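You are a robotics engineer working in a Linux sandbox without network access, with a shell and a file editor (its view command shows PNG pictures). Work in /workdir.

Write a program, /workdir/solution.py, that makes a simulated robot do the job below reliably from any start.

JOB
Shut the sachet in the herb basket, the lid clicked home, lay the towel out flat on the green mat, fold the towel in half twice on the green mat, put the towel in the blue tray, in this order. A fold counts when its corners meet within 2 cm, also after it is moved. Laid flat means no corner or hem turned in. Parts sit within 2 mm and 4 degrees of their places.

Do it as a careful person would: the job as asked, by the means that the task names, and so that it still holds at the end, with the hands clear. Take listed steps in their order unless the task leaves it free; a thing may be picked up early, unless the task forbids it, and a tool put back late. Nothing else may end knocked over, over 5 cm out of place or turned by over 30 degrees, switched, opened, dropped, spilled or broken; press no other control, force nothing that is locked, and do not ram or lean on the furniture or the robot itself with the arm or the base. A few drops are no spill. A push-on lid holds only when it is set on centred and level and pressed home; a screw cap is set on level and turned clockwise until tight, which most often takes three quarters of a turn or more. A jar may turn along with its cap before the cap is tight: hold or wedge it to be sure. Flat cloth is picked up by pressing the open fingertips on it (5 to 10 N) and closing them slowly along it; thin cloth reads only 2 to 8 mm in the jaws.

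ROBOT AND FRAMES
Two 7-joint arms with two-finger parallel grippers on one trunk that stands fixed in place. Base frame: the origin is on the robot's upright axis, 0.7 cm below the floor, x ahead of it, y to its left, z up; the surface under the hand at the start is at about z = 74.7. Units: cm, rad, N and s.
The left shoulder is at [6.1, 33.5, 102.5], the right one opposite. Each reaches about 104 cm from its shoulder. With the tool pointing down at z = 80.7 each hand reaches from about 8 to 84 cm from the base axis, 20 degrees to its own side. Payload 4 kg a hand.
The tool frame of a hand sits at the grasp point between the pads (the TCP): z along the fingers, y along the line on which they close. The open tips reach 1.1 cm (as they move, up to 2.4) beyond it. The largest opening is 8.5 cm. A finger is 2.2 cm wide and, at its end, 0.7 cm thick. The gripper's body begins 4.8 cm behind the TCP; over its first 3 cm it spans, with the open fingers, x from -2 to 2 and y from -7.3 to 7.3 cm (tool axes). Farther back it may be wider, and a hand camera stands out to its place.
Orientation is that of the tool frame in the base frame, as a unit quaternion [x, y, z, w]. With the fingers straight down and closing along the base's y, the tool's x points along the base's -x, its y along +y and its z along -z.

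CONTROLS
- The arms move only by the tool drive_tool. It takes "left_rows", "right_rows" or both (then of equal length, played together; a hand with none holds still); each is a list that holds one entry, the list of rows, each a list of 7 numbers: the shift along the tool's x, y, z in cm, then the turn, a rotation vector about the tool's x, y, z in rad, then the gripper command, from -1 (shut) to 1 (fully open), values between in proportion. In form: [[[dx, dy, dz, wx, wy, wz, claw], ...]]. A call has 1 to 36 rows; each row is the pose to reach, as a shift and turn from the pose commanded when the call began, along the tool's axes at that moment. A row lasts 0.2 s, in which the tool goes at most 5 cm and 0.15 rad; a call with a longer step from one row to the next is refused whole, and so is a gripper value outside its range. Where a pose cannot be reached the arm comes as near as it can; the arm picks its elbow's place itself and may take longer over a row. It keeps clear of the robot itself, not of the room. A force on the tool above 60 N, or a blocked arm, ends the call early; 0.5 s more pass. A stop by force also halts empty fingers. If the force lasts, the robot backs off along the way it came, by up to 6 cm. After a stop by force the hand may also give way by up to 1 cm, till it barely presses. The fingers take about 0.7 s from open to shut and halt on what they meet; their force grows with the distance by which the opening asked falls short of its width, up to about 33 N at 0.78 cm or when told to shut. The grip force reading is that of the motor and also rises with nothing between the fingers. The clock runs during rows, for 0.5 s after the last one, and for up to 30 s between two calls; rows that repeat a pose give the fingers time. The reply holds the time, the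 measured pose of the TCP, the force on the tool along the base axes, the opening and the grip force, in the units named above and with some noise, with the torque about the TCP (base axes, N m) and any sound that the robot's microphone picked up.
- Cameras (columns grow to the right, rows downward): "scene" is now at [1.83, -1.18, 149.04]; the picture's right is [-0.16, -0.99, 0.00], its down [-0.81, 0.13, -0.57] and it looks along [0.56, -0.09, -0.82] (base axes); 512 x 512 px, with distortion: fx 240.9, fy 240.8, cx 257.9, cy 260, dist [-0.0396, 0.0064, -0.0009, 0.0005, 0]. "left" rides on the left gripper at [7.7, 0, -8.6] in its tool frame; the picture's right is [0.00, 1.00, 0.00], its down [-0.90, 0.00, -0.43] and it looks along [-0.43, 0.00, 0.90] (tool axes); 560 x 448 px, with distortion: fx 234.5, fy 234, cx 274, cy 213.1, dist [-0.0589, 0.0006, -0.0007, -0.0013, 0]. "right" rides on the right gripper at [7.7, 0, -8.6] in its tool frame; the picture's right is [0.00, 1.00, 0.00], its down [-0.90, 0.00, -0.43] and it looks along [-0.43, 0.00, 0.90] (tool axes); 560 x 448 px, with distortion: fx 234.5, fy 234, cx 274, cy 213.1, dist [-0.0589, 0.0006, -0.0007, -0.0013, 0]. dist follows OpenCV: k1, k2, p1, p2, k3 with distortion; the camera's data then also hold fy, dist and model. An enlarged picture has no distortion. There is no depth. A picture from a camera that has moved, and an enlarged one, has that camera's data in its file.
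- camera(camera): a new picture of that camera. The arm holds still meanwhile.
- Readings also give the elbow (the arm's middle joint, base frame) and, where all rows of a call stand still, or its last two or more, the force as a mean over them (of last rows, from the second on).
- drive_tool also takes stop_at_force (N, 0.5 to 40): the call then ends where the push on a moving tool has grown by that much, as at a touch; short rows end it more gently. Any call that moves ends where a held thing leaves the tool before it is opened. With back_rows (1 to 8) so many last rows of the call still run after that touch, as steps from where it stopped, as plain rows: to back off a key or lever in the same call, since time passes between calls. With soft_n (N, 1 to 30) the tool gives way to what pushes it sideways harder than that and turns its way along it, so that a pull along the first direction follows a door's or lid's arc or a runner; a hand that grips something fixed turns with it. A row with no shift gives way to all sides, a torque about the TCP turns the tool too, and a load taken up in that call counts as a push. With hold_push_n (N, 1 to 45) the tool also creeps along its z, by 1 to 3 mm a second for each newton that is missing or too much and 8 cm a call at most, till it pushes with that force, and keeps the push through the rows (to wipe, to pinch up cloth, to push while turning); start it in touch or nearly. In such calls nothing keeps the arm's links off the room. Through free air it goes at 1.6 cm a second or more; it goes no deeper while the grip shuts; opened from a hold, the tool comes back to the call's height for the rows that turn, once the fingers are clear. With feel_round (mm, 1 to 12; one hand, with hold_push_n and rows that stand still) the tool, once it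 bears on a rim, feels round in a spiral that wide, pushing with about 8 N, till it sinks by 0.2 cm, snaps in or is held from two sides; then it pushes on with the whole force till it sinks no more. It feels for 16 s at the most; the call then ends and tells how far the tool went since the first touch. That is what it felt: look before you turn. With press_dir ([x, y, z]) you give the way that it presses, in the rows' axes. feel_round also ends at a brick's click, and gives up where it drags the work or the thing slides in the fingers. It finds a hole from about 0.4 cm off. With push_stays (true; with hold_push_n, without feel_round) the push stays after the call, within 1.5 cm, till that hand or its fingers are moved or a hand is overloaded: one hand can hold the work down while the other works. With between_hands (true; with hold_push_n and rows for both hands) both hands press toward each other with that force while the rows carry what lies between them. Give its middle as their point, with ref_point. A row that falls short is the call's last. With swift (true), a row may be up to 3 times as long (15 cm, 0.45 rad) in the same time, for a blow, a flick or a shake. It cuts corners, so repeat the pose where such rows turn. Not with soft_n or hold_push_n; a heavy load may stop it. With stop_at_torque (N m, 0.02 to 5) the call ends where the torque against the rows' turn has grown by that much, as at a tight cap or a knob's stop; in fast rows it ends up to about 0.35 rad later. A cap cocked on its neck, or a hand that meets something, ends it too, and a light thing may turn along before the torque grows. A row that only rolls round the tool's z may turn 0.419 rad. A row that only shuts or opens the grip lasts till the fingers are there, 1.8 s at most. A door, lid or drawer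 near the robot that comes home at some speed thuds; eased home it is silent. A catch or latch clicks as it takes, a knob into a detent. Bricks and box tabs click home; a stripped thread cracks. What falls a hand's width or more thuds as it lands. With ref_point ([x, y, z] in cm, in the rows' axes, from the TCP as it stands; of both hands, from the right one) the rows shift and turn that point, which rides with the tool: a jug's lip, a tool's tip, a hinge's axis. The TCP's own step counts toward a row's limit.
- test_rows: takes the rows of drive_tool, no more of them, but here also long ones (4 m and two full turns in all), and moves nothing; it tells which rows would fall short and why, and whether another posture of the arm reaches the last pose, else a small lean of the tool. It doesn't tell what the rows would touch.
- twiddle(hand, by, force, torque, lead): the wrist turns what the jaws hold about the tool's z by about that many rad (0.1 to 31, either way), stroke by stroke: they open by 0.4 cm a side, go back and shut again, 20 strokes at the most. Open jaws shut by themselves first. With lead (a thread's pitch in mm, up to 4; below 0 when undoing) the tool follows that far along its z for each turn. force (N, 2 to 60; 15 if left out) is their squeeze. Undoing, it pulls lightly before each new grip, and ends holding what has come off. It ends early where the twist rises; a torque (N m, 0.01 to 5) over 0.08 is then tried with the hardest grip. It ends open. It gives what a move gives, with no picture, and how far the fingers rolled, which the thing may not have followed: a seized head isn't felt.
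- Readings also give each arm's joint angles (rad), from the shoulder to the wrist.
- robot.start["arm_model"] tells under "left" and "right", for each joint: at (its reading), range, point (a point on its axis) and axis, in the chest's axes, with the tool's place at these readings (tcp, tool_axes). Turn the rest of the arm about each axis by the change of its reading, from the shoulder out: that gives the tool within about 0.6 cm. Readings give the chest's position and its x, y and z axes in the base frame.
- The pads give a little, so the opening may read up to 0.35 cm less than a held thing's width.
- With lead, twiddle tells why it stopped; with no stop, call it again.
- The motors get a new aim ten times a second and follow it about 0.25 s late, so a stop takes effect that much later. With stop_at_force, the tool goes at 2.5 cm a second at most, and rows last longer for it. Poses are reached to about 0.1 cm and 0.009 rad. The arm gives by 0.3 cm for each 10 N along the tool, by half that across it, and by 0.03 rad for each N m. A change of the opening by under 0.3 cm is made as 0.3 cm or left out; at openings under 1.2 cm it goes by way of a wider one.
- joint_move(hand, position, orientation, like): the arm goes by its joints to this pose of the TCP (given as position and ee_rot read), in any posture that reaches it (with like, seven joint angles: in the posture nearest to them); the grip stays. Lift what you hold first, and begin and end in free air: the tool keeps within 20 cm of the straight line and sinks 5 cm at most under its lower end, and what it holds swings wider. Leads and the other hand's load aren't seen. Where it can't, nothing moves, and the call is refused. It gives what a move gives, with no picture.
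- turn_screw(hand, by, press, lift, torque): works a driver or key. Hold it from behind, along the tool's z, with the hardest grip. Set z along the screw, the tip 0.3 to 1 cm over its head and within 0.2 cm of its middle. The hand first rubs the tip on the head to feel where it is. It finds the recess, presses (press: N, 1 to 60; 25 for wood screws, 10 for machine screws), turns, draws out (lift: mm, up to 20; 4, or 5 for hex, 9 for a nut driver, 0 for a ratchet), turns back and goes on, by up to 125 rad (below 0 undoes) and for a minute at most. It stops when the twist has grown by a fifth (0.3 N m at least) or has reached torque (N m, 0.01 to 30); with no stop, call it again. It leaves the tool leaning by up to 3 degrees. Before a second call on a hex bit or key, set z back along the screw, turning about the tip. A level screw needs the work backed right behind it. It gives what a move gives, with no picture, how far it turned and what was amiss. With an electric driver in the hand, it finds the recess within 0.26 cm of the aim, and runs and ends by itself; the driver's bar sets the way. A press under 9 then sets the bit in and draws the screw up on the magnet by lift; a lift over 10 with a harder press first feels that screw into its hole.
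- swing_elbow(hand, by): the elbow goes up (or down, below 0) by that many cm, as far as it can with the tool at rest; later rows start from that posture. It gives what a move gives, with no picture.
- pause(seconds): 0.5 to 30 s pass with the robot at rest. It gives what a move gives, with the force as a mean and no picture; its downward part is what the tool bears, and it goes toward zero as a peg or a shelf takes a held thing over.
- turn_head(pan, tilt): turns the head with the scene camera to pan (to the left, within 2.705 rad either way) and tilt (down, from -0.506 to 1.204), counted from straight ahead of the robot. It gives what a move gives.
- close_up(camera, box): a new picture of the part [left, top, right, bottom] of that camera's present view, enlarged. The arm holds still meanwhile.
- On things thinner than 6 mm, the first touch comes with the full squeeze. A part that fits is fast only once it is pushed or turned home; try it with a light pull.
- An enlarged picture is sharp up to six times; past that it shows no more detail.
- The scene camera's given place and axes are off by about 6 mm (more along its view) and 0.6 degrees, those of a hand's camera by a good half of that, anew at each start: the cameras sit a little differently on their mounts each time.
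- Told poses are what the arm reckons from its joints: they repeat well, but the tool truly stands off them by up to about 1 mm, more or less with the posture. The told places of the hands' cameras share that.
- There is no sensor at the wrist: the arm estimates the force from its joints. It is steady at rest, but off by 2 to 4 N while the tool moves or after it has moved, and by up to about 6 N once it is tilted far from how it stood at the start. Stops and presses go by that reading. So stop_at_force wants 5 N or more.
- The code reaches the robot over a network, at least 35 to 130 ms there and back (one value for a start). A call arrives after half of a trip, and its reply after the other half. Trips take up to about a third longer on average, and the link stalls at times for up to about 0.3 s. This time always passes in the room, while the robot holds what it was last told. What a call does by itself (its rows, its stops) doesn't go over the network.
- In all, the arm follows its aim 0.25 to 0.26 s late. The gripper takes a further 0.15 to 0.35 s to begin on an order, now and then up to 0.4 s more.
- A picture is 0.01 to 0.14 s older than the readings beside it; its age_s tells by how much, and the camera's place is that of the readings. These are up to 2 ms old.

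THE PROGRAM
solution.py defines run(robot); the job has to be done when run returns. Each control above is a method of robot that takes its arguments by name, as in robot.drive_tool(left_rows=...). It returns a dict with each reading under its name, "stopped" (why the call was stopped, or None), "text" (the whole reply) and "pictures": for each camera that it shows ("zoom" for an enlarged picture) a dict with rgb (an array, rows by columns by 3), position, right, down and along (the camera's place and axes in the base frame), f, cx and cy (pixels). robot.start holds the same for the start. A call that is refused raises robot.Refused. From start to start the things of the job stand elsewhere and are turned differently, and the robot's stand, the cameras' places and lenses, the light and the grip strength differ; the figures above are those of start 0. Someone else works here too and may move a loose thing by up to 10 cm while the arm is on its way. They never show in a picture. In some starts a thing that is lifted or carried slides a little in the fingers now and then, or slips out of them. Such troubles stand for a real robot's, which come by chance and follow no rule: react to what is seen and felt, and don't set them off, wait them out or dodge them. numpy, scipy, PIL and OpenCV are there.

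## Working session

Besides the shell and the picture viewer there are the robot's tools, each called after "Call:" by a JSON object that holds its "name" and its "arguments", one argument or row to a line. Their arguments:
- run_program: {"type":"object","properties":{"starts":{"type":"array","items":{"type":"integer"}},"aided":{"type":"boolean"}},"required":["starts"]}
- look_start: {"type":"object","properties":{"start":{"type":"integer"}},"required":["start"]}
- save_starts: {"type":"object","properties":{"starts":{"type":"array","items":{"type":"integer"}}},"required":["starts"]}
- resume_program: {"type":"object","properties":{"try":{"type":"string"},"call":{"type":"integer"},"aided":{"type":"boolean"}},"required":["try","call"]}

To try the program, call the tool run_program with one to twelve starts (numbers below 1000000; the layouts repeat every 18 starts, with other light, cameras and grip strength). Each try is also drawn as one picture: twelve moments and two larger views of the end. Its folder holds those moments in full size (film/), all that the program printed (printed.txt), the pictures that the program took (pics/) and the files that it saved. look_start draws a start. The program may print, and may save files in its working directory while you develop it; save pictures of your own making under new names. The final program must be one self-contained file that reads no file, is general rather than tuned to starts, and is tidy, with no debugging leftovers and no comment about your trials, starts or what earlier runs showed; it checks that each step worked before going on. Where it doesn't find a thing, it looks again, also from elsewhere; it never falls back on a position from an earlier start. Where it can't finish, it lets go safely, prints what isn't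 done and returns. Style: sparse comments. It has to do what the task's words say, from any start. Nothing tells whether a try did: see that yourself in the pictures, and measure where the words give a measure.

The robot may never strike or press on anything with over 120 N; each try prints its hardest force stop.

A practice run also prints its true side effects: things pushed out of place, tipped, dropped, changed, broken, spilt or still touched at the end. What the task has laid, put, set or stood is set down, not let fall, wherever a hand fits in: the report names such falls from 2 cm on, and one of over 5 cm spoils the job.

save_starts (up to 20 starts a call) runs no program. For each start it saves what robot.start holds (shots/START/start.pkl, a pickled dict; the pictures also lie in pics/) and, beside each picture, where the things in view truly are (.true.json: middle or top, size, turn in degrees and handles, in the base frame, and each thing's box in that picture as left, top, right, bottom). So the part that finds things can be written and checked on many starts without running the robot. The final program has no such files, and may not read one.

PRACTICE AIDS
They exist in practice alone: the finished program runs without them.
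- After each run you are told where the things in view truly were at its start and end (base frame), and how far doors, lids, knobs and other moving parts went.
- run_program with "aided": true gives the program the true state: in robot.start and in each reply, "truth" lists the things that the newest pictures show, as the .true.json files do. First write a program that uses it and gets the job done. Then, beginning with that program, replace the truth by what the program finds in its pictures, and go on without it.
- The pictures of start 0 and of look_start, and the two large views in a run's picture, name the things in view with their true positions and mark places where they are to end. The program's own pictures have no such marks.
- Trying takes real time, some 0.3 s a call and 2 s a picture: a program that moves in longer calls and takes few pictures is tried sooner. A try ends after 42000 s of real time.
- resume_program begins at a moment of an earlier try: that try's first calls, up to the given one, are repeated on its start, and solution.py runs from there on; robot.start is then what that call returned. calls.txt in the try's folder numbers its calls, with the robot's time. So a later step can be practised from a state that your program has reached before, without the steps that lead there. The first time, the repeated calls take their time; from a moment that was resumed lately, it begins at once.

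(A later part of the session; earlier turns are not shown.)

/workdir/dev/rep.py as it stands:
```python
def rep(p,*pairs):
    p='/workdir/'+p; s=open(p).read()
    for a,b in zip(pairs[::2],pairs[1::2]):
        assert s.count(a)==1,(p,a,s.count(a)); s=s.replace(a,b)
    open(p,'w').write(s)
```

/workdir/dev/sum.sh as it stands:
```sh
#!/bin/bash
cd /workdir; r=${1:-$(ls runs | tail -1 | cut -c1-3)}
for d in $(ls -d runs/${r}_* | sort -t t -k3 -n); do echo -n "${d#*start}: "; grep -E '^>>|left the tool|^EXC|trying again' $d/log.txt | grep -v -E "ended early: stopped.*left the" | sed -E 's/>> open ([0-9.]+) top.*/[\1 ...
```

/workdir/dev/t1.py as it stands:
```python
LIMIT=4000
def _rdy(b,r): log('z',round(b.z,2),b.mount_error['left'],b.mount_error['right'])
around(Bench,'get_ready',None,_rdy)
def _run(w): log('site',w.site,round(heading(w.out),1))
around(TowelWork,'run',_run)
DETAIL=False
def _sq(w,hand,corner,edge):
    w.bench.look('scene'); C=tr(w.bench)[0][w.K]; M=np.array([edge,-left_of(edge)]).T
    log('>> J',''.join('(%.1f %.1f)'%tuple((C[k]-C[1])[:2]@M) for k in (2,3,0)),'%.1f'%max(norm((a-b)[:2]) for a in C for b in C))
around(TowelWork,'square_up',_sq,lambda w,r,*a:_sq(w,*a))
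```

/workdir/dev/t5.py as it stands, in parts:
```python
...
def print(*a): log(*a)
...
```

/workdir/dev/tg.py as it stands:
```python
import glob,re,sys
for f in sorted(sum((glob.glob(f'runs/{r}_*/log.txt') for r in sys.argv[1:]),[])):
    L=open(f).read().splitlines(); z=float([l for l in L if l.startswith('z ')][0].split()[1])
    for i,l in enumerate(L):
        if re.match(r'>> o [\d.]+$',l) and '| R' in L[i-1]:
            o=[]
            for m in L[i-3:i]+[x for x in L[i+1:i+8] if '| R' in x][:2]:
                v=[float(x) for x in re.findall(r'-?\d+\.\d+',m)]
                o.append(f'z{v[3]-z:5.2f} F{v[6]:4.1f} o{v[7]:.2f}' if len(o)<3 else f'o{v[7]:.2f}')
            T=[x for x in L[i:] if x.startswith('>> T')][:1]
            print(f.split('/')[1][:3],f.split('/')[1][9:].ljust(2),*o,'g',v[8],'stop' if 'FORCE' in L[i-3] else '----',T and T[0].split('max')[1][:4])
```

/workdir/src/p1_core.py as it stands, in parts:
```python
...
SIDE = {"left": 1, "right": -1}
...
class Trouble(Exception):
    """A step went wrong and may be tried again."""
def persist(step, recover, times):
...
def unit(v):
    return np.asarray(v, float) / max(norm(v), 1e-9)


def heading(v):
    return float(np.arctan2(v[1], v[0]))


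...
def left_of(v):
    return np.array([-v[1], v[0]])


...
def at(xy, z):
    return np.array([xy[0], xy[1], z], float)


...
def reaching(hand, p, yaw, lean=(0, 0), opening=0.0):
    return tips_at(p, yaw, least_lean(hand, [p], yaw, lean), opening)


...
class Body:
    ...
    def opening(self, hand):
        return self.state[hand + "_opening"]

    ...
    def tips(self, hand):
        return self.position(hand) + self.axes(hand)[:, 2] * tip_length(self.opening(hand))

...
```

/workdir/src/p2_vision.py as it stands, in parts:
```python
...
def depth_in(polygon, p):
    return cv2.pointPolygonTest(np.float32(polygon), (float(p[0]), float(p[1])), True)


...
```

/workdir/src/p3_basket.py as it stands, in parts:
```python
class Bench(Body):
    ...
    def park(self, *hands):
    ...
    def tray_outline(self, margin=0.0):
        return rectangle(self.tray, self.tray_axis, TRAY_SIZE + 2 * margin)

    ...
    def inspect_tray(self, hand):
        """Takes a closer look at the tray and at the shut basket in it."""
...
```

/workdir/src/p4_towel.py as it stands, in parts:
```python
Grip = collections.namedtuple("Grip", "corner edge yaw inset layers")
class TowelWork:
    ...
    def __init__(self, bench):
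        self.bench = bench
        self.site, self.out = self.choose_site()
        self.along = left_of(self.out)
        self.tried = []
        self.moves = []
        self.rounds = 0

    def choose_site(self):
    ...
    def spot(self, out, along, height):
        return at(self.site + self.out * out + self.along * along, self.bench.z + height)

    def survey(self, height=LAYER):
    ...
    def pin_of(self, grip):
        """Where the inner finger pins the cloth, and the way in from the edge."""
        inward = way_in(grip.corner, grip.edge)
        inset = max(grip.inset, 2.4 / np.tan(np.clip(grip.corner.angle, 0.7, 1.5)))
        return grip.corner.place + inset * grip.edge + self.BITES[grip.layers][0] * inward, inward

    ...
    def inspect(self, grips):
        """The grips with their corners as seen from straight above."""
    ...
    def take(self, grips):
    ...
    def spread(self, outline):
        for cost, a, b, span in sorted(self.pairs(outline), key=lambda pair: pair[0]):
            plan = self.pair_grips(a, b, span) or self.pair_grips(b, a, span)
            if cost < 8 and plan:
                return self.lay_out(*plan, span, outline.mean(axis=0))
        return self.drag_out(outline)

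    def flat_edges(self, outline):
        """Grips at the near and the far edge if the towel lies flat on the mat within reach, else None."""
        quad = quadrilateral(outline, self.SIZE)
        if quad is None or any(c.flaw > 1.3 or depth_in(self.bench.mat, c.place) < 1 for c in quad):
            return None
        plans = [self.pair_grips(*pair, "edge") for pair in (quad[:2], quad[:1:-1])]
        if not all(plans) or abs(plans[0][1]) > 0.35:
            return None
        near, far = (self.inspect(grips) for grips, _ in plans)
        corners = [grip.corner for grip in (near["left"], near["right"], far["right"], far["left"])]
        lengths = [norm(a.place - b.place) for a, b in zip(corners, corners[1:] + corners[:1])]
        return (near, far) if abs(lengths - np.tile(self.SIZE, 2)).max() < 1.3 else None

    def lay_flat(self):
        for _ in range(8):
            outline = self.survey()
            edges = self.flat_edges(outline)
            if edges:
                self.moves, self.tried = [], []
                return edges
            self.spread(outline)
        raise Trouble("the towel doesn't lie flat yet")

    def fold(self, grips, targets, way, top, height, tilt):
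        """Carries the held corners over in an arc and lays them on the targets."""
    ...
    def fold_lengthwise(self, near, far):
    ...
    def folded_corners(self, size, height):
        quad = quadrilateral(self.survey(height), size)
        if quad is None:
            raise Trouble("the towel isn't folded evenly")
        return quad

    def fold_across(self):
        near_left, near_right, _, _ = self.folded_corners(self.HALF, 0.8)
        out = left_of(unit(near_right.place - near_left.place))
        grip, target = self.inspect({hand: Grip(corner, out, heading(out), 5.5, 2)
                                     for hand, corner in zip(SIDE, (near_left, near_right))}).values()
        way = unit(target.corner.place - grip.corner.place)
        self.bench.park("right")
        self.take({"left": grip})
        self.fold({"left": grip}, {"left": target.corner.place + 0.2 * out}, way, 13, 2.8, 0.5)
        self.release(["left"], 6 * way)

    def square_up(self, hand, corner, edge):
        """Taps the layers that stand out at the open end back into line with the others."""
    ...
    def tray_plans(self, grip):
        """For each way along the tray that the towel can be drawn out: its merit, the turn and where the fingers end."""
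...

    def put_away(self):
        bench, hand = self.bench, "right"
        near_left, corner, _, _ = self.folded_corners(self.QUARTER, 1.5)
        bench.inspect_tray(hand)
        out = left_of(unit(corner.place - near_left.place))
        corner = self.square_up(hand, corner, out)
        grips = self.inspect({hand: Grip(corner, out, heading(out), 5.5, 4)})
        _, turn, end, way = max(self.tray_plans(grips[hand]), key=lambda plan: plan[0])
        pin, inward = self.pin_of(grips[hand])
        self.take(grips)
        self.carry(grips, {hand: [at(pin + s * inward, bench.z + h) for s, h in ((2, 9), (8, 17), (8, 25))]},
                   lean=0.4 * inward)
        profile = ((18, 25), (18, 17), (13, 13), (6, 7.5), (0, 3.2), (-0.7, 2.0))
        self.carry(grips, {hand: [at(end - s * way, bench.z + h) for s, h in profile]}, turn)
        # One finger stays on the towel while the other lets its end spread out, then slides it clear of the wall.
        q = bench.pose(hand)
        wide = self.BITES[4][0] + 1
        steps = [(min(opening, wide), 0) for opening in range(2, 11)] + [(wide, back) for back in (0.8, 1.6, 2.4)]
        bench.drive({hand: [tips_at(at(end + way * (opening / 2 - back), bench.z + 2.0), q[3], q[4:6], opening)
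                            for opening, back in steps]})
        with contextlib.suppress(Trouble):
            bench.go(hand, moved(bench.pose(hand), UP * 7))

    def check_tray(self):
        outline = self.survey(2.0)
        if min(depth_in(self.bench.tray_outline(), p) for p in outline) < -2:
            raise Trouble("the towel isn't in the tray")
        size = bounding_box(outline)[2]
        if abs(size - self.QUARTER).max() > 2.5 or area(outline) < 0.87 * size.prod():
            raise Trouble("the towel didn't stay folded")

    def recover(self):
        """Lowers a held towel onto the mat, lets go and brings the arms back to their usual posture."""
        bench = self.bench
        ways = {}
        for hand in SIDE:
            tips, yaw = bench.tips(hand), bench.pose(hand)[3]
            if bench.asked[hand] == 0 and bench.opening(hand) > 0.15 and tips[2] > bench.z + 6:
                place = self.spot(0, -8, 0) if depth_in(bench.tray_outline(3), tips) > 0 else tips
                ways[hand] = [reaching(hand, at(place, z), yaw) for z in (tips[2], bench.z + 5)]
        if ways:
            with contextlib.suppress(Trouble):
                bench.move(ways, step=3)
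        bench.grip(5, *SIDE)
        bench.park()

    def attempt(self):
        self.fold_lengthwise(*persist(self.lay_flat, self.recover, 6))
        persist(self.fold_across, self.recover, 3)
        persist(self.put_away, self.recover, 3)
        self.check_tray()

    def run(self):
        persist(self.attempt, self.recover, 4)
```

View /workdir/pics/m.png

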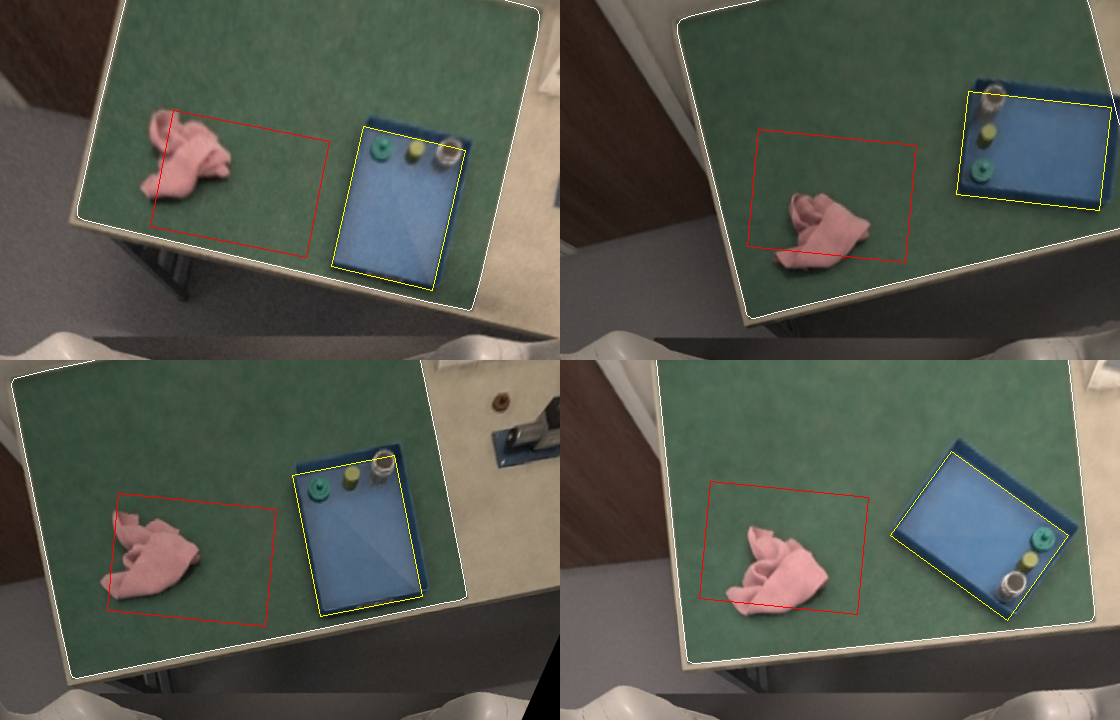

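```bash
cd /workdir && cat > /tmp/e.py <<'EOF'
from rep import rep
rep('src/p4_towel.py',
'''        self.rounds = 0
''','''        self.drift = np.zeros(2)
        self.rounds = iter(range(50))
''',
'return at(self.site + self.out * out','return at(self.site - self.drift + self.out * out',
'''        if quad is None or any(c.flaw > 1.3 or depth_in(self.bench.mat, c.place) < 1 for c in quad):
            return None
''','''        if quad is None or any(c.flaw > 1.3 for c in quad):
            return None
''',
'''        if not all(plans) or abs(plans[0][1]) > 0.35:
            return None
''','''        if not all(plans) or abs(plans[0][1]) > 0.35 or any(depth_in(self.bench.mat, c.place) < 1 for c in quad):
            if "edge" in self.moves:
                self.drift = np.clip(self.drift + 0.7 * (outline.mean(axis=0) - self.site), -3, 3)
            return None
''',
'''        for _ in range(8):
            outline = self.survey()
            edges = self.flat_edges(outline)
            if edges:
                self.moves, self.tried = [], []
                return edges
            self.spread(outline)
        raise Trouble("the towel doesn't lie flat yet")
''','''        for _ in self.rounds:
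            try:
                outline = self.survey()
                edges = self.flat_edges(outline)
                if edges:
                    self.moves, self.tried = [], []
                    return edges
                self.spread(outline)
            except Trouble as trouble:
                print(f"{trouble}; trying again")
                self.recover()
        raise Trouble("the towel won't lie flat")
''',
'''    def fold_across(self):
        near_left, near_right, _, _ = self.folded_corners(self.HALF, 0.8)
        out = left_of(unit(near_right.place - near_left.place))
        grip, target = self.inspect({hand: Grip(corner, out, heading(out), 5.5, 2)
                                     for hand, corner in zip(SIDE, (near_left, near_right))}).values()
        way = unit(target.corner.place - grip.corner.place)
        self.bench.park("right")
        self.take({"left": grip})
        self.fold({"left": grip}, {"left": target.corner.place + 0.2 * out}, way, 13, 2.8, 0.5)
''','''    def short_ends(self):
        near_left, near_right, _, _ = self.folded_corners(self.HALF, 0.8)
        out = left_of(unit(near_right.place - near_left.place))
        return self.inspect({hand: Grip(corner, out, heading(out), 5.5, 2)
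                             for hand, corner in zip(SIDE, (near_left, near_right))}).values()

    def fold_across(self, grip, target):
        way = unit(target.corner.place - grip.corner.place)
        self.bench.park("right")
        self.take({"left": grip})
        self.fold({"left": grip}, {"left": target.corner.place + 0.2 * target.edge}, way, 13, 2.8, 0.5)
''',
'''    def put_away(self):
        bench, hand = self.bench, "right"
        near_left, corner, _, _ = self.folded_corners(self.QUARTER, 1.5)
        bench.inspect_tray(hand)
        out = left_of(unit(corner.place - near_left.place))
        corner = self.square_up(hand, corner, out)
        grips = self.inspect({hand: Grip(corner, out, heading(out), 5.5, 4)})
        _, turn, end, way = max(self.tray_plans(grips[hand]), key=lambda plan: plan[0])
        pin, inward = self.pin_of(grips[hand])
        self.take(grips)
''','''    def open_end(self):
        near_left, corner, _, _ = self.folded_corners(self.QUARTER, 1.5)
        self.bench.inspect_tray("right")
        out = left_of(unit(corner.place - near_left.place))
        corner = self.square_up("right", corner, out)
        return self.inspect({"right": Grip(corner, out, heading(out), 5.5, 4)})

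    def put_away(self, grips):
        bench, hand = self.bench, "right"
        _, turn, end, way = max(self.tray_plans(grips[hand]), key=lambda plan: plan[0])
        pin, inward = self.pin_of(grips[hand])
        self.take(grips)
        thickness = bench.opening(hand)
        if thickness < 1.6 - 0.012 * bench.state[hand + "_gripper_force"]:
            raise Trouble("the fingers missed a layer of the towel")
''',
'''        # One finger stays on the towel''','''        if bench.opening(hand) < thickness - 0.45:
            raise Trouble("a layer of the towel slipped out")
        # One finger stays on the towel''',
'''            if bench.asked[hand] == 0 and bench.opening(hand) > 0.15 and tips[2] > bench.z + 6:
                place = self.spot(0, -8, 0) if depth_in(bench.tray_outline(3), tips) > 0 else tips
                ways[hand] = [reaching(hand, at(place, z), yaw) for z in (tips[2], bench.z + 5)]
''','''            over_tray = depth_in(bench.tray_outline(3), tips) > 0
            place, top = (self.spot(0, -8, 0), max(tips[2], bench.z + 25)) if over_tray else (tips, tips[2])
            if bench.asked[hand] == 0 and bench.opening(hand) > 0.15 and top > bench.z + 6:
                ways[hand] = [reaching(hand, p, yaw) for p in (at(tips, top), at(place, top), at(place, bench.z + 5))]
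''',
'''        self.fold_lengthwise(*persist(self.lay_flat, self.recover, 6))
        persist(self.fold_across, self.recover, 3)
        persist(self.put_away, self.recover, 3)
        self.check_tray()
''','''        self.fold_lengthwise(*self.lay_flat())
        self.fold_across(*persist(self.short_ends, self.recover, 3))
        self.put_away(persist(self.open_end, self.recover, 3))
        self.check_tray()
''',
'persist(self.attempt, self.recover, 4)','persist(self.attempt, self.recover, 5)')
EOF
PYTHONPATH=dev python3 /tmp/e.py; dev/mk.sh dev/tl.py dev/t1.py
```

```text
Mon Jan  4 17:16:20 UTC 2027
```

Call:
{"name": "run_program", "arguments": {
  "starts": [48,49,50,51,52,53,54,55,56,57,58,59],
  "aided": true
}}

```text
start 48: the program ran to its end; ended at 350 s after 167 calls; force stops 0; side effects: none; picture: runs/064_start48/film.png
truly, at the start (base frame, cm): herb sachet middle [56.0, -35.4, 75.2], turned -88.0 degrees; basket lid middle [55.5, -27.6, 74.9], turned -88.0 degrees; towel middle [43.5, 17.4, 75.4], its own corners [[55.0, 16.8, 73.5], [48.9, 9.2, 73.5], [47.0, 11.0, 75.6], [42.7, 30.1, 73.5]], 27% lying open; green mat top [60.1, -7.9, 73.2], turned -88.0 degrees; return tray top [43.0, -35.5, 73.6], turned -88.0 degrees; blue tray middle [43.0, -35.5, 74.9], turned -88.0 degrees; herb basket middle [56.5, -42.7, 75.8], turned -88.0 degrees
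truly, at the end (base frame, cm): basket lid middle [56.8, -42.8, 78.6], turned -88.0 degrees; towel middle [39.7, -33.4, 74.9], its own corners [[49.0, -40.7, 75.9], [49.4, -39.9, 74.7], [48.1, -40.4, 74.4], [48.0, -40.7, 73.9]], 26% lying open; green mat top [60.1, -7.9, 73.2], turned -88.0 degrees; return tray top [43.0, -35.5, 73.6], turned -88.0 degrees; blue tray middle [43.0, -35.5, 74.9], turned -88.0 degrees; herb basket middle [56.8, -42.8, 75.8], turned -86.0 degrees
#45 t=92.9 | R [56.52, -42.71, 81.13] F[0.21, -0.58, 6.16] o=1.61 g=41.6 the right tool went since the first touch: [0.04, 0.08, -0.04]
#46 t=95.2 | R [56.79, -42.78, 80.79] F[-7.54, -1.02, 35.17] o=1.61 g=41.4 heard: snap
real 885

start 49: the program ran to its end; ended at 376 s after 194 calls; force stops 0; side effects: none; picture: runs/064_start49/film.png
truly, at the start (base frame, cm): herb sachet middle [68.4, -33.6, 76.6], turned -80.0 degrees; basket lid middle [66.8, -26.0, 76.3], turned -80.0 degrees; towel middle [50.2, 15.4, 76.7], its own corners [[62.0, 16.5, 74.9], [57.1, 8.3, 74.9], [53.9, 9.2, 76.2], [47.0, 27.8, 74.9]], 28% lying open; green mat top [68.5, -5.8, 74.6], turned -80.0 degrees; return tray top [55.6, -35.6, 75.0], turned -80.0 degrees; blue tray middle [55.6, -35.6, 76.3], turned -80.0 degrees; herb basket middle [69.9, -40.8, 77.2], turned -80.0 degrees
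truly, at the end (base frame, cm): basket lid middle [70.2, -40.8, 80.0], turned -79.0 degrees; towel middle [52.6, -32.5, 76.2], its own corners [[42.8, -26.9, 75.8], [43.2, -26.3, 75.3], [42.5, -26.9, 77.3], [42.0, -26.6, 76.2]], 26% lying open; green mat top [68.5, -5.8, 74.6], turned -80.0 degrees; return tray top [55.6, -35.6, 75.0], turned -80.0 degrees; blue tray middle [55.6, -35.6, 76.3], turned -80.0 degrees
#45 t=72.6 | R [70.15, -40.85, 82.43] F[-3.49, 0.03, 17.47] o=1.6 g=41.6 heard: snap
real 1011

start 50: the program ran to its end; ended at 296 s after 165 calls; force stops 0; side effects: none; picture: runs/064_start50/film.png
truly, at the start (base frame, cm): herb sachet middle [60.2, -30.2, 76.2], turned -85.0 degrees; basket lid middle [59.3, -22.4, 76.0], turned -85.0 degrees; towel middle [38.9, 26.6, 76.4], its own corners [[48.9, 31.5, 77.6], [45.5, 20.4, 74.5], [45.3, 23.4, 76.0], [30.2, 37.5, 74.7]], 26% lying open; green mat top [62.9, -2.5, 74.2], turned -85.0 degrees; return tray top [47.2, -31.0, 74.6], turned -85.0 degrees; blue tray middle [47.2, -31.0, 76.0], turned -85.0 degrees; herb basket middle [61.0, -37.5, 76.8], turned -85.0 degrees
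truly, at the end (base frame, cm): basket lid middle [61.3, -37.6, 79.6], turned -85.0 degrees; towel middle [44.0, -27.4, 75.8], its own corners [[33.9, -21.7, 75.2], [35.0, -21.0, 74.9], [33.7, -22.4, 76.8], [33.9, -21.1, 75.8]], 26% lying open; green mat top [62.9, -2.5, 74.2], turned -85.0 degrees; return tray top [47.2, -31.0, 74.6], turned -85.0 degrees; blue tray middle [47.2, -31.0, 76.0], turned -85.0 degrees; herb basket middle [61.3, -37.6, 76.8], turned -85.0 degrees
#47 t=78.5 | R [61.03, -37.6, 81.8] F[-5.19, 1.55, 17.34] o=1.59 g=20.8 heard: snap
real 737

start 51: the program ran to its end; ended at 519 s after 253 calls; force stops 0; side effects: none; picture: runs/064_start51/film.png
truly, at the start (base frame, cm): herb sachet middle [35.4, -50.6, 76.8], turned 122.0 degrees; basket lid middle [39.7, -57.1, 76.6], turned 122.0 degrees; towel middle [50.2, 9.6, 76.9], its own corners [[61.2, 8.2, 75.1], [55.7, 1.6, 75.1], [52.6, 2.2, 76.4], [49.3, 23.2, 75.1]], 27% lying open; green mat top [62.4, -17.6, 74.8], turned -92.0 degrees; return tray top [46.6, -44.0, 75.2], turned 122.0 degrees; blue tray middle [46.6, -44.0, 76.6], turned 122.0 degrees; herb basket middle [31.3, -44.4, 77.4], turned 122.0 degrees
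truly, at the end (base frame, cm): basket lid middle [31.5, -44.5, 80.2], turned 125.0 degrees; towel middle [51.1, -43.6, 76.4], its own corners [[39.1, -43.4, 75.6], [40.1, -42.6, 75.5], [40.1, -43.7, 77.4], [39.1, -43.7, 76.2]], 26% lying open; green mat top [62.4, -17.6, 74.8], turned -92.0 degrees; return tray top [46.6, -44.0, 75.2], turned 122.0 degrees; herb basket middle [31.5, -44.5, 77.4], turned 122.0 degrees; blue tray middle [46.6, -44.0, 76.6], turned 122.0 degrees
#45 t=75.1 | R [31.68, -44.43, 82.85] F[-2.45, 0.03, 19.69] o=1.57 g=31.8 heard: snap
the towel isn't where it was; trying again
the towel isn't where it was; trying again
real 1359

start 52: the program ran to its end; ended at 407 s after 202 calls; force stops 0; side effects: none; picture: runs/064_start52/film.png
truly, at the start (base frame, cm): herb sachet middle [72.4, -42.7, 75.2], turned -99.0 degrees; basket lid middle [73.4, -34.9, 75.0], turned -99.0 degrees; towel middle [41.6, 22.2, 75.5], its own corners [[52.9, 23.0, 74.1], [48.4, 14.9, 73.5], [45.6, 15.9, 75.2], [39.1, 34.5, 73.9]], 26% lying open; green mat top [68.4, -7.0, 73.2], turned -81.0 degrees; return tray top [59.6, -40.4, 73.6], turned -99.0 degrees
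truly, at the end (base frame, cm): basket lid middle [72.3, -50.1, 78.6], turned -98.0 degrees; towel middle [57.2, -37.7, 74.9], its own corners [[65.3, -45.8, 74.3], [64.3, -45.8, 73.9], [64.8, -45.9, 75.8], [66.1, -45.7, 74.6]], 26% lying open; green mat top [68.4, -7.0, 73.2], turned -81.0 degrees; return tray top [59.7, -40.4, 73.6], turned -99.0 degrees; blue tray middle [59.7, -40.4, 75.0], turned -99.0 degrees
#52 t=96.9 | R [71.59, -49.93, 81.22] F[-0.06, 1.13, 7.41] o=1.61 g=35.2 the right tool went since the first touch: [-0.05, 0.0, 0.04]
#53 t=99.1 | R [72.02, -49.98, 80.83] F[-7.37, 1.81, 31.85] o=1.61 g=35.2 heard: snap
real 1043

start 53: the program ran to its end; ended at 415 s after 212 calls; force stops 0; side effects: none; picture: runs/064_start53/film.png
truly, at the start (base frame, cm): herb sachet middle [58.0, -36.5, 76.2], turned -94.0 degrees; basket lid middle [58.3, -28.7, 75.9], turned -94.0 degrees; towel middle [49.4, 24.0, 76.3], its own corners [[59.6, 21.3, 74.5], [54.1, 15.3, 74.5], [52.5, 17.2, 77.6], [48.8, 38.1, 74.4]], 27% lying open; green mat top [65.0, -9.7, 74.2], turned -94.0 degrees; return tray top [45.0, -35.3, 74.6], turned -94.0 degrees; blue tray middle [45.0, -35.3, 75.9], turned -94.0 degrees; herb basket middle [57.6, -43.9, 76.8], turned -94.0 degrees
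truly, at the end (base frame, cm): basket lid middle [57.8, -43.9, 79.5], turned -89.0 degrees; towel middle [41.7, -32.8, 75.7], its own corners [[50.8, -40.0, 75.3], [50.0, -39.8, 74.8], [50.0, -39.9, 76.9], [51.4, -39.7, 75.5]], 26% lying open; green mat top [65.0, -9.7, 74.2], turned -94.0 degrees; return tray top [45.0, -35.3, 74.6], turned -94.0 degrees; blue tray middle [45.0, -35.3, 75.9], turned -94.0 degrees; herb basket middle [57.8, -43.9, 76.8], turned -94.0 degrees
#45 t=73.6 | R [57.71, -43.88, 81.93] F[-2.62, -0.54, 18.35] o=1.59 g=39.7 heard: snap
the towel isn't in the fingers; trying again
real 1128

start 54: the program ran to its end; ended at 549 s after 264 calls; force stops 0; side effects: none; picture: runs/064_start54/film.png
truly, at the start (base frame, cm): herb sachet middle [60.9, -36.9, 76.0], turned -93.0 degrees; basket lid middle [61.1, -29.1, 75.8], turned -93.0 degrees; towel middle [52.4, 12.3, 76.4], its own corners [[62.6, 17.8, 77.0], [58.8, 6.2, 74.3], [58.5, 8.3, 74.9], [40.7, 23.3, 74.3]], 26% lying open; green mat top [67.2, -9.8, 74.0], turned -93.0 degrees; return tray top [48.0, -36.0, 74.4], turned -93.0 degrees; blue tray middle [48.0, -36.0, 75.8], turned -93.0 degrees; herb basket middle [60.8, -44.3, 76.6], turned -93.0 degrees
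truly, at the end (base frame, cm): basket lid middle [60.9, -44.2, 79.4], turned -93.0 degrees; towel middle [44.8, -33.7, 75.6], its own corners [[53.7, -40.7, 75.1], [52.8, -41.0, 74.7], [52.9, -41.4, 76.6], [54.4, -40.7, 75.5]], 25% lying open; green mat top [67.2, -9.8, 74.0], turned -93.0 degrees; return tray top [48.0, -36.0, 74.4], turned -93.0 degrees; blue tray middle [48.0, -36.0, 75.8], turned -93.0 degrees; herb basket middle [60.9, -44.2, 76.6], turned -93.0 degrees
#45 t=74.3 | R [60.65, -44.18, 81.82] F[-0.58, 1.23, 9.34] o=1.61 g=39.2 the right tool went since the first touch: [-0.18, 0.09, -0.74] heard: snap stopped in row 8 (right hand): it sank and bears again, or is held from two sides
real 1488

start 55: the program ran to its end; ended at 347 s after 166 calls; force stops 0; side effects: none; picture: runs/064_start55/film.png
truly, at the start (base frame, cm): herb sachet middle [33.9, -28.2, 76.5], turned 101.0 degrees; basket lid middle [35.7, -35.8, 76.3], turned 101.0 degrees; towel middle [43.0, 25.1, 76.6], its own corners [[53.8, 22.5, 74.9], [47.9, 16.4, 74.8], [45.1, 18.1, 76.4], [43.7, 36.5, 74.8]], 27% lying open; green mat top [61.9, -2.5, 74.5], turned -92.0 degrees; return tray top [46.7, -25.9, 74.9], turned 101.0 degrees; herb basket middle [32.3, -21.0, 77.1], turned 101.0 degrees; blue tray middle [46.7, -25.9, 76.3], turned 101.0 degrees
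truly, at the end (base frame, cm): basket lid middle [32.3, -20.8, 79.9], turned 97.0 degrees; towel middle [50.2, -27.5, 76.4], its own corners [[39.3, -22.8, 76.8], [39.5, -22.8, 75.4], [40.7, -23.5, 75.8], [40.1, -23.0, 75.2]], 26% lying open; green mat top [61.9, -2.5, 74.5], turned -92.0 degrees; return tray top [46.7, -25.9, 74.9], turned 101.0 degrees; blue tray middle [46.7, -25.9, 76.3], turned 101.0 degrees; herb basket middle [32.3, -20.8, 77.1], turned 102.0 degrees; pump head middle [54.6, -80.0, 81.3], turned -92.0 degrees
#45 t=93.1 | R [32.3, -20.86, 82.51] F[0.35, -0.14, 7.31] o=1.56 g=44.3 the right tool went since the first touch: [0.05, -0.07, -0.13]
#46 t=95.4 | R [32.37, -20.81, 82.11] F[-3.22, -1.0, 38.12] o=1.56 g=44.6 heard: snap
real 912

start 56: the program ran to its end; ended at 532 s after 260 calls; force stops 0; side effects: none; picture: runs/064_start56/film.png
truly, at the start (base frame, cm): herb sachet middle [55.7, -39.2, 76.1], turned -91.0 degrees; basket lid middle [55.6, -31.4, 75.8], turned -91.0 degrees; towel middle [41.4, 19.8, 76.2], its own corners [[53.0, 18.3, 74.5], [46.6, 11.0, 74.4], [43.9, 13.1, 76.9], [40.5, 34.1, 74.4]], 27% lying open; green mat top [61.2, -12.0, 74.1], turned -91.0 degrees; return tray top [42.7, -38.7, 74.5], turned -91.0 degrees; herb basket middle [55.7, -46.6, 76.7], turned -91.0 degrees; blue tray middle [42.7, -38.7, 75.8], turned -91.0 degrees
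truly, at the end (base frame, cm): basket lid middle [56.0, -46.7, 79.5], turned -90.0 degrees; towel middle [39.6, -36.2, 75.7], its own corners [[48.4, -43.6, 75.4], [47.4, -43.8, 74.8], [48.0, -43.6, 76.7], [49.3, -43.0, 75.7]], 26% lying open; green mat top [61.2, -12.0, 74.1], turned -91.0 degrees; return tray top [42.7, -38.7, 74.5], turned -91.0 degrees; blue tray middle [42.7, -38.7, 75.8], turned -91.0 degrees; herb basket middle [56.0, -46.7, 76.7], turned -91.0 degrees
the lid isn't in the fingers; trying again
#53 t=82.0 | R [55.87, -46.78, 82.04] F[-4.21, 1.59, 18.73] o=1.6 g=40.8 heard: snap
#95 t=179.2 | R [59.45, -4.27, 117.12] F[-0.1, 0.7, 0.2] o=0.0 g=32.7 stopped in row 15 (right hand): the held thing left the tool
a move ended early: stopped in row 15 (right hand): the held thing left the tool; the commanded pose is now the measured one; trying again
real 1409

start 57: the program ran to its end; ended at 325 s after 165 calls; force stops 0; side effects: none; picture: runs/064_start57/film.png
truly, at the start (base frame, cm): herb sachet middle [73.7, -30.9, 75.6], turned -76.0 degrees; basket lid middle [71.6, -23.4, 75.4], turned -76.0 degrees; towel middle [51.8, 21.3, 75.8], its own corners [[63.2, 22.2, 73.9], [58.4, 14.3, 73.9], [55.8, 15.3, 75.6], [49.5, 33.4, 73.9]], 27% lying open; green mat top [71.9, -3.2, 73.6], turned -76.0 degrees; return tray top [61.0, -33.8, 74.0], turned -76.0 degrees; blue tray middle [61.0, -33.8, 75.4], turned -76.0 degrees; herb basket middle [75.7, -38.0, 76.2], turned -76.0 degrees
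truly, at the end (base frame, cm): basket lid middle [75.8, -37.5, 79.0], turned -71.0 degrees; towel middle [57.6, -30.9, 75.3], its own corners [[47.7, -26.0, 76.7], [45.9, -27.0, 75.3], [47.0, -26.3, 74.6], [47.9, -26.0, 74.3]], 26% lying open; green mat top [71.9, -3.2, 73.6], turned -76.0 degrees; return tray top [61.0, -33.8, 74.0], turned -76.0 degrees; blue tray middle [61.0, -33.8, 75.4], turned -76.0 degrees
#45 t=79.9 | R [75.76, -37.9, 81.52] F[-1.12, -1.16, 9.56] o=1.58 g=38.4 the right tool went since the first touch: [0.05, 0.14, -0.81] heard: snap stopped in row 8 (right hand): it sank and bears again, or is held from two sides
real 858

start 58: the program ran to its end; ended at 331 s after 178 calls; force stops 0; side effects: none; picture: runs/064_start58/film.png
truly, at the start (base frame, cm): herb sachet middle [60.4, -33.5, 75.8], turned -103.0 degrees; basket lid middle [62.0, -25.9, 75.6], turned -103.0 degrees; towel middle [59.0, 21.9, 76.1], its own corners [[70.1, 23.7, 76.1], [65.2, 14.4, 74.1], [65.2, 15.7, 74.7], [53.0, 33.9, 74.1]], 25% lying open; green mat top [71.5, -8.1, 73.8], turned -103.0 degrees; return tray top [47.8, -30.3, 74.2], turned -103.0 degrees; blue tray middle [47.8, -30.3, 75.6], turned -103.0 degrees; herb basket middle [58.9, -40.8, 76.4], turned -103.0 degrees
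truly, at the end (base frame, cm): basket lid middle [59.2, -40.8, 79.2], turned -104.0 degrees; towel middle [45.8, -27.2, 75.5], its own corners [[53.4, -36.0, 74.9], [52.5, -36.1, 74.5], [52.9, -36.8, 76.2], [53.5, -35.6, 75.5]], 25% lying open; green mat top [71.5, -8.1, 73.8], turned -103.0 degrees; return tray top [47.8, -30.3, 74.2], turned -103.0 degrees; blue tray middle [47.8, -30.3, 75.6], turned -103.0 degrees; herb basket middle [59.2, -40.8, 76.4], turned -104.0 degrees; knurled nut middle [50.7, -78.8, 82.9], turned -103.0 degrees; pump head middle [49.7, -82.9, 80.6], turned -103.0 degrees
#45 t=76.8 | R [58.98, -40.77, 81.58] F[-4.61, 0.97, 18.43] o=1.61 g=43.2 heard: snap
the towel isn't in the fingers; trying again
the towel isn't in the fingers; trying again
real 837

start 59: the program ran to its end; ended at 485 s after 225 calls; force stops 0; side effects: none; picture: runs/064_start59/film.png
truly, at the start (base frame, cm): herb sachet middle [65.0, -36.1, 75.5], turned -7.0 degrees; basket lid middle [57.3, -35.3, 75.2], turned -7.0 degrees; towel middle [41.6, 4.1, 75.8], its own corners [[51.3, 8.1, 74.5], [48.9, -1.1, 73.8], [48.0, 0.7, 76.5], [35.2, 16.4, 74.1]], 24% lying open; green mat top [70.6, -17.7, 73.5], turned -76.0 degrees; return tray top [63.2, -48.9, 73.9], turned -7.0 degrees; blue tray middle [63.2, -48.9, 75.2], turned -7.0 degrees; herb basket middle [72.4, -36.8, 76.1], turned -7.0 degrees
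truly, at the end (base frame, cm): basket lid middle [73.0, -36.8, 78.8], turned -2.0 degrees; towel middle [59.4, -50.2, 75.1], its own corners [[51.5, -58.8, 74.7], [50.9, -58.0, 74.2], [52.3, -58.3, 76.1], [51.3, -59.6, 75.0]], 27% lying open; green mat top [70.6, -17.7, 73.5], turned -76.0 degrees; return tray top [63.2, -48.9, 73.9], turned -7.0 degrees; blue tray middle [63.2, -48.9, 75.2], turned -7.0 degrees
#46 t=92.8 | R [72.58, -36.89, 81.36] F[-1.21, -0.35, 8.24] o=1.6 g=34.8 the right tool went since the first touch: [-0.03, -0.03, 0.04]
#47 t=94.9 | R [72.94, -36.86, 81.06] F[-8.78, -0.56, 33.44] o=1.6 g=34.9 heard: snap
the towel isn't in the fingers; trying again
real 1221
```

```bash
cd /workdir && dev/sum.sh 064; python3 dev/corr.py 064; python3 dev/tg.py 064
```

```text
48: [0.27] l2+9.3 [0.39] l0 [0.46] l0 r2 [0.73] l0 r3 [1.0] o 0.55 0.41 F1 (0.9 1.0 2.3)(0.5 0.8 1.4) top 2.7 [40.6 15.4] o 0.84 F2 (0.3 0.7 0.5)(0.7 1.4 1.2)(0.4 0.1 2.6) max 1.6 top 3.5 [20.9 16.4] J (0.3 0.7)(0.7 1.4)(0.4 0.1) 1.6 J (0.3 0.5)(0.7 0.7)(0.3 -0.0) 1.0 o 1.37 T (0.3 0.1 0.5)(0.8 1.4 0.8)(-0.0 1.0 2.0) max 1.6 top 3.6 [20.9 16.2] 
49: [0.28] l2+9.9 [0.43] l0 [0.45] l0 r2 [0.5] l3 [0.49] l3 r1+6.5 [0.72] l2 r1 [1.0] o 0.53 0.41 F1 (-0.0 0.9 1.3)(1.1 0.1 2.6) top 2.9 [40.5 15.4] o 0.65 F2 (0.1 0.2 0.7)(0.1 0.8 1.2)(0.5 -0.0 2.0) max 0.9 top 4.3 [20.3 16.1] J (0.1 0.2)(0.1 0.8)(0.5 -0.0) 0.9 J (0.3 0.1)(0.1 0.5)(0.5 -0.1) 0.7 o 1.33 T (0.5 0.5 0.5)(0.1 1.2 0.9)(0.5 0.8 2.0) max 1.2 top 4.4 [20.3 15.6] 
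50: [0.26] l3 [0.49] l3 r1 [0.59] l2 r1 [1.0] o 0.43 0.43 F1 (-0.2 1.1 1.6)(0.8 0.0 2.3) top 2.7 [41.9 15.7] o 0.81 F2 (0.2 -0.0 0.6)(-0.0 0.4 1.1)(0.6 -0.2 2.3) max 0.9 top 4.3 [20.3 15.8] J (0.2 -0.0)(-0.0 0.4)(0.6 -0.2) 0.9 J (0.2 -0.0)(0.1 0.3)(0.7 -0.2) 0.8 o 1.65 T (0.6 1.2 0.3)(0.0 1.1 0.9)(1.3 1.4 1.9) max 1.9 top 4.4 [20.3 15.7] 
51: [0.27] l2+9.5 [0.37] l0 [0.47] l2+9.9 [0.46] l0 [0.4] l0 r2 [0.76] MOVED [0.76] MOVED [0.76] l2+17.1 [0.32] l3 [0.51] l3 r1 [0.64] l2 r1 [0.99] o 0.56 0.45 F1 (-1.0 1.3 1.1)(0.9 0.4 2.7) top 2.9 [41.1 15.8] o 0.73 F2 (0.1 0.5 0.8)(0.4 0.9 1.3)(1.3 0.1 2.4) max 1.3 top 4.3 [20.7 16.8] J (0.2 0.5)(0.4 0.8)(1.3 -0.0) 1.3 J (0.3 0.4)(0.4 0.7)(1.3 -0.0) 1.3 o 1.48 T (0.1 1.3 0.1)(0.3 1.5 0.7)(0.9 0.6 1.9) max 1.5 top 4.3 [20.5 17.3] 
52: [0.26] l2+9.9 [0.42] l0 [0.48] l0 r2 [0.58] l3 [0.5] l3 r1+6.2 [0.73] l2 r1 [1.0] o 0.56 0.38 F1 (0.0 1.0 1.9)(1.2 0.4 2.6) top 2.8 [40.7 15.2] o 0.66 F2 (0.1 0.5 0.7)(-0.1 0.8 1.2)(0.2 -0.0 2.3) max 0.9 top 4.2 [20.3 15.7] J (0.1 0.5)(-0.1 0.8)(0.2 -0.0) 0.9 J (0.4 0.3)(-0.0 0.6)(0.4 -0.0) 0.8 o 1.44 T (0.2 1.0 0.4)(0.4 1.8 0.7)(-0.0 0.5 1.9) max 1.8 top 4.6 [22.2 15.3] 
53: [0.27] l2+9.0 [0.39] l0 EMPTY [0.4] l0+6.6 [0.38] l0+7.3 r2 [0.52] l3 [0.52] l3 r1 [0.6] l2 r1 [0.99] o 0.39 0.45 F1 (-0.3 1.1 0.7)(0.7 -0.1 2.4) top 2.8 [40.7 15.6] o 0.81 F2 (-0.2 0.0 0.9)(0.3 1.0 1.6)(0.7 -0.3 2.3) max 1.3 top 4.3 [20.7 16.4] J (-0.2 0.0)(0.3 1.0)(0.7 -0.3) 1.3 J (-0.1 0.0)(0.5 0.8)(0.7 -0.2) 0.9 o 1.44 T (-0.2 0.8 0.5)(0.2 1.4 0.7)(-0.1 0.0 2.1) max 1.4 top 4.0 [21.1 15.4] 
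54: [0.26] l3 [0.45] l3 r1 [0.47] l3 [0.43] l3 r1 [0.44] l3 [0.35] l1 [0.54] l3+4.5 [0.39] l1 [0.47] l2+6.9 [0.45] l3+5.3 r1 [0.67] l2 r1 [0.99] o 0.4 0.44 F1 (0.2 0.8 1.6)(1.0 0.1 2.3) top 2.7 [40. 15.4] o 0.88 F2 (0.2 0.2 0.6)(-0.0 0.6 1.1)(0.1 -0.3 2.2) max 0.9 top 4.3 [19.9 15.6] J (0.2 0.2)(-0.0 0.6)(0.1 -0.3) 0.9 J (0.3 0.1)(0.0 0.4)(0.2 -0.3) 0.7 o 1.41 T (0.3 0.9 0.4)(0.4 1.6 0.8)(-0.4 0.1 1.9) max 1.7 top 4.4 [21.3 15.3] 
55: [0.27] l2+9.7 [0.35] l0 [0.44] l0 r2 [0.73] l0 r3 [1.0] o 0.39 0.36 F1 (1.1 1.4 2.5)(1.4 0.0 0.9) top 2.8 [40.1 15.9] o 0.72 F2 (1.4 0.0 0.6)(0.6 0.4 0.5)(0.4 0.2 2.6) max 1.4 top 3.8 [20.1 16.1] J (1.4 -0.0)(0.6 0.4)(0.4 0.2) 1.4 J (1.3 -0.0)(0.5 0.3)(0.3 0.2) 1.3 o 1.47 T (0.6 -0.5 0.6)(-0.3 0.5 0.2)(-0.4 0.7 1.6) max 1.6 top 4.1 [20.3 16.2] 
56: the lid isn't in the fingers; trying again [0.27] l2+10.0 [0.36] r0 [0.29] r2 SLIP [0.25] l0+7.2 [0.44] l2 [0.48] l2 r0+5.6 [0.72] l2 [0.6] l2 r0 [0.72] l2 r1+3.0 [0.99] l3 r0 [1.0] o 0.32 0.56 F1 (-0.5 1.4 0.2)(0.6 0.6 1.9) top 2.3 [40.9 15.3] o 0.64 F2 (0.2 0.6 0.8)(0.7 1.6 1.5)(0.9 0.7 2.0) max 1.8 top 4.1 [20.8 16.1] J (0.1 0.6)(0.5 1.7)(0.8 0.8) 1.8 J (0.2 0.6)(0.7 1.5)(0.8 0.9) 1.7 o 1.4 T (0.3 1.0 0.6)(1.0 1.8 0.9)(0.3 0.6 1.9) max 2.1 top 4.5 [21.4 15.7] 
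57: [0.27] l2+9.9 [0.39] l0 [0.4] l0 r2 [0.73] l0 r3 [1.0] o 0.43 0.4 F1 (0.5 1.1 1.7)(0.3 0.5 0.7) top 2.4 [40.1 15.3] o 0.69 F2 (0.2 0.5 0.6)(0.5 1.3 1.9)(0.2 -0.1 2.5) max 1.4 top 3.5 [20.9 16.7] J (0.2 0.5)(0.4 1.3)(0.2 -0.1) 1.4 J (0.3 0.5)(0.6 1.0)(0.2 -0.1) 1.2 o 1.49 T (0.1 0.9 0.3)(0.6 2.2 1.0)(-0.0 0.2 2.4) max 2.2 top 3.7 [21.3 16. ] 
58: [0.25] l3 [0.5] l3 r1 [0.63] l2 r1 EMPTY [0.62] l2 r1 EMPTY [0.61] l2 r1 [1.0] o 0.35 0.38 F1 (1.1 1.5 1.3)(1.1 -0.1 2.5) top 2.9 [40.7 15.7] o 0.73 F2 (0.2 -0.1 0.8)(0.8 -0.2 1.3)(0.1 -0.3 2.7) max 0.8 top 3.9 [20. 16.3] J (0.2 -0.1)(0.8 -0.2)(0.1 -0.3) 0.8 J (0.3 -0.1)(0.8 -0.2)(-0.2 -0.3) 0.9 o 1.29 T (0.3 0.9 0.4)(0.7 0.9 1.0)(-0.6 0.5 1.7) max 1.3 top 4.0 [21.4 15.6] 
59: [0.24] l0 [0.35] l2 [0.3] l0+10.0 EMPTY [0.3] l0 [0.48] l0 r2 [0.54] l3 [0.49] l3 r1+6.2 [0.77] l2 r1 [1.0] o 0.56 0.4 F1 (-0.5 1.2 1.5)(1.6 0.5 2.4) top 2.7 [40.8 15.4] o 0.64 F2 (0.6 0.5 0.8)(0.3 1.2 1.3)(1.1 -0.1 2.0) max 1.5 top 4.6 [20.8 16.4] J (0.5 0.6)(0.3 1.2)(1.1 -0.1) 1.5 J (0.5 0.5)(0.4 1.1)(1.1 -0.2) 1.4 o 1.48 T (0.7 0.7 0.5)(0.7 1.5 0.8)(1.4 0.1 1.9) max 1.6 top 4.7 [20.9 16.8] 
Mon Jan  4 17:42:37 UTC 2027
064_start48  L( 0.9  1.0) R( 0.5  0.8) | S( 0.3  0.7) D( 0.3  1.3) top( 0.4  0.1) 1.6 | S( 0.3  0.1) D( 0.8  0.4) top(-0.0  1.0) 1.6
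064_start49  L(-0.0  0.9) R( 1.1  0.1) | S( 0.1  0.2) D(-0.4  0.8) top( 0.5 -0.0) 0.9 | S( 0.5  0.5) D(-0.4  0.4) top( 0.5  0.8) 1.2
064_start50  L(-0.2  1.1) R( 0.8  0.0) | S( 0.2 -0.0) D(-0.6  0.6) top( 0.6 -0.2) 0.9 | S( 0.6  1.2) D(-1.3 -0.3) top( 1.3  1.4) 1.9
064_start51  L(-1.0  1.3) R( 0.9  0.4) | S( 0.1  0.5) D(-0.9  0.8) top( 1.3  0.1) 1.3 | S( 0.1  1.3) D(-0.6  0.9) top( 0.9  0.6) 1.5
064_start52  L( 0.0  1.0) R( 1.2  0.4) | S( 0.1  0.5) D(-0.3  0.8) top( 0.2 -0.0) 0.9 | S( 0.2  1.0) D( 0.4  1.3) top(-0.0  0.5) 1.8
064_start53  L(-0.3  1.1) R( 0.7 -0.1) | S(-0.2  0.0) D(-0.4  1.3) top( 0.7 -0.3) 1.3 | S(-0.2  0.8) D( 0.3  1.4) top(-0.1  0.0) 1.4
064_start54  L( 0.2  0.8) R( 1.0  0.1) | S( 0.2  0.2) D(-0.1  0.9) top( 0.1 -0.3) 0.9 | S( 0.3  0.9) D( 0.8  1.5) top(-0.4  0.1) 1.7
064_start55  L( 1.1  1.4) R( 1.4  0.0) | S( 1.4  0.0) D( 0.2  0.2) top( 0.4  0.2) 1.4 | S( 0.6 -0.5) D( 0.1 -0.2) top(-0.4  0.7) 1.6
064_start56  L(-0.5  1.4) R( 0.6  0.6) | S( 0.2  0.6) D(-0.2  0.9) top( 0.9  0.7) 1.8 | S( 0.3  1.0) D( 0.7  1.2) top( 0.3  0.6) 2.1
064_start57  L( 0.5  1.1) R( 0.3  0.5) | S( 0.2  0.5) D( 0.3  1.4) top( 0.2 -0.1) 1.4 | S( 0.1  0.9) D( 0.6  2.0) top(-0.0  0.2) 2.2
064_start58  L( 1.1  1.5) R( 1.1 -0.1) | S( 0.2 -0.1) D( 0.7  0.1) top( 0.1 -0.3) 0.8 | S( 0.3  0.9) D( 1.3  0.4) top(-0.6  0.5) 1.3
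064_start59  L(-0.5  1.2) R( 1.6  0.5) | S( 0.6  0.5) D(-0.8  1.3) top( 1.1 -0.1) 1.5 | S( 0.7  0.7) D(-0.7  1.4) top( 1.4  0.1) 1.6
064 48 z 2.11 F 1.1 o7.80 z 2.93 F 2.0 o2.57 z 3.25 F 5.8 o1.37 o1.32 o1.20 g 33.3 stop  1.6
064 49 z 2.17 F 0.9 o7.80 z 2.98 F 0.3 o2.52 z 3.35 F 4.0 o1.33 o1.28 o1.21 g 37.1 stop  1.2
064 50 z 2.09 F 0.9 o7.88 z 2.94 F 1.6 o2.51 z 3.08 F 3.3 o1.65 o1.51 o1.43 g 15.4 stop  1.9
064 51 z 2.10 F 1.4 o7.87 z 2.92 F 1.5 o2.52 z 3.12 F 4.5 o1.48 o1.37 o1.32 g 24.8 stop  1.5
064 52 z 2.10 F 0.5 o7.84 z 2.94 F 3.4 o2.62 z 3.22 F 4.9 o1.44 o1.36 o1.29 g 30.2 stop  1.8
064 53 z 2.11 F 0.7 o7.89 z 2.94 F 2.5 o2.61 z 3.19 F 5.1 o1.44 o1.41 o1.32 g 31.1 stop  1.4
064 54 z 2.11 F-1.9 o7.81 z 2.96 F 1.3 o2.68 z 3.22 F 5.1 o1.41 o1.32 o1.28 g 31.0 stop  1.7
064 55 z 2.13 F 1.6 o7.83 z 2.99 F 1.6 o2.55 z 3.16 F 4.2 o1.47 o1.44 o1.11 g 35.8 stop  1.6
064 56 z 2.16 F 2.9 o7.84 z 2.97 F 3.7 o2.52 z 3.23 F 7.5 o1.40 o1.32 o1.25 g 30.4 stop  2.1
064 57 z 2.12 F 2.2 o7.85 z 2.95 F 1.8 o2.64 z 3.16 F 5.8 o1.49 o1.39 o1.25 g 30.0 stop  2.2
064 58 z 2.13 F 2.0 o7.80 z 2.94 F 3.3 o2.55 z 3.24 F 6.5 o1.29 o1.29 o1.19 g 39.7 stop  1.3
064 59 z 2.11 F 2.1 o7.88 z 2.97 F 3.8 o2.60 z 3.15 F 7.5 o1.48 o1.40 o1.32 g 26.8 stop  1.6
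```

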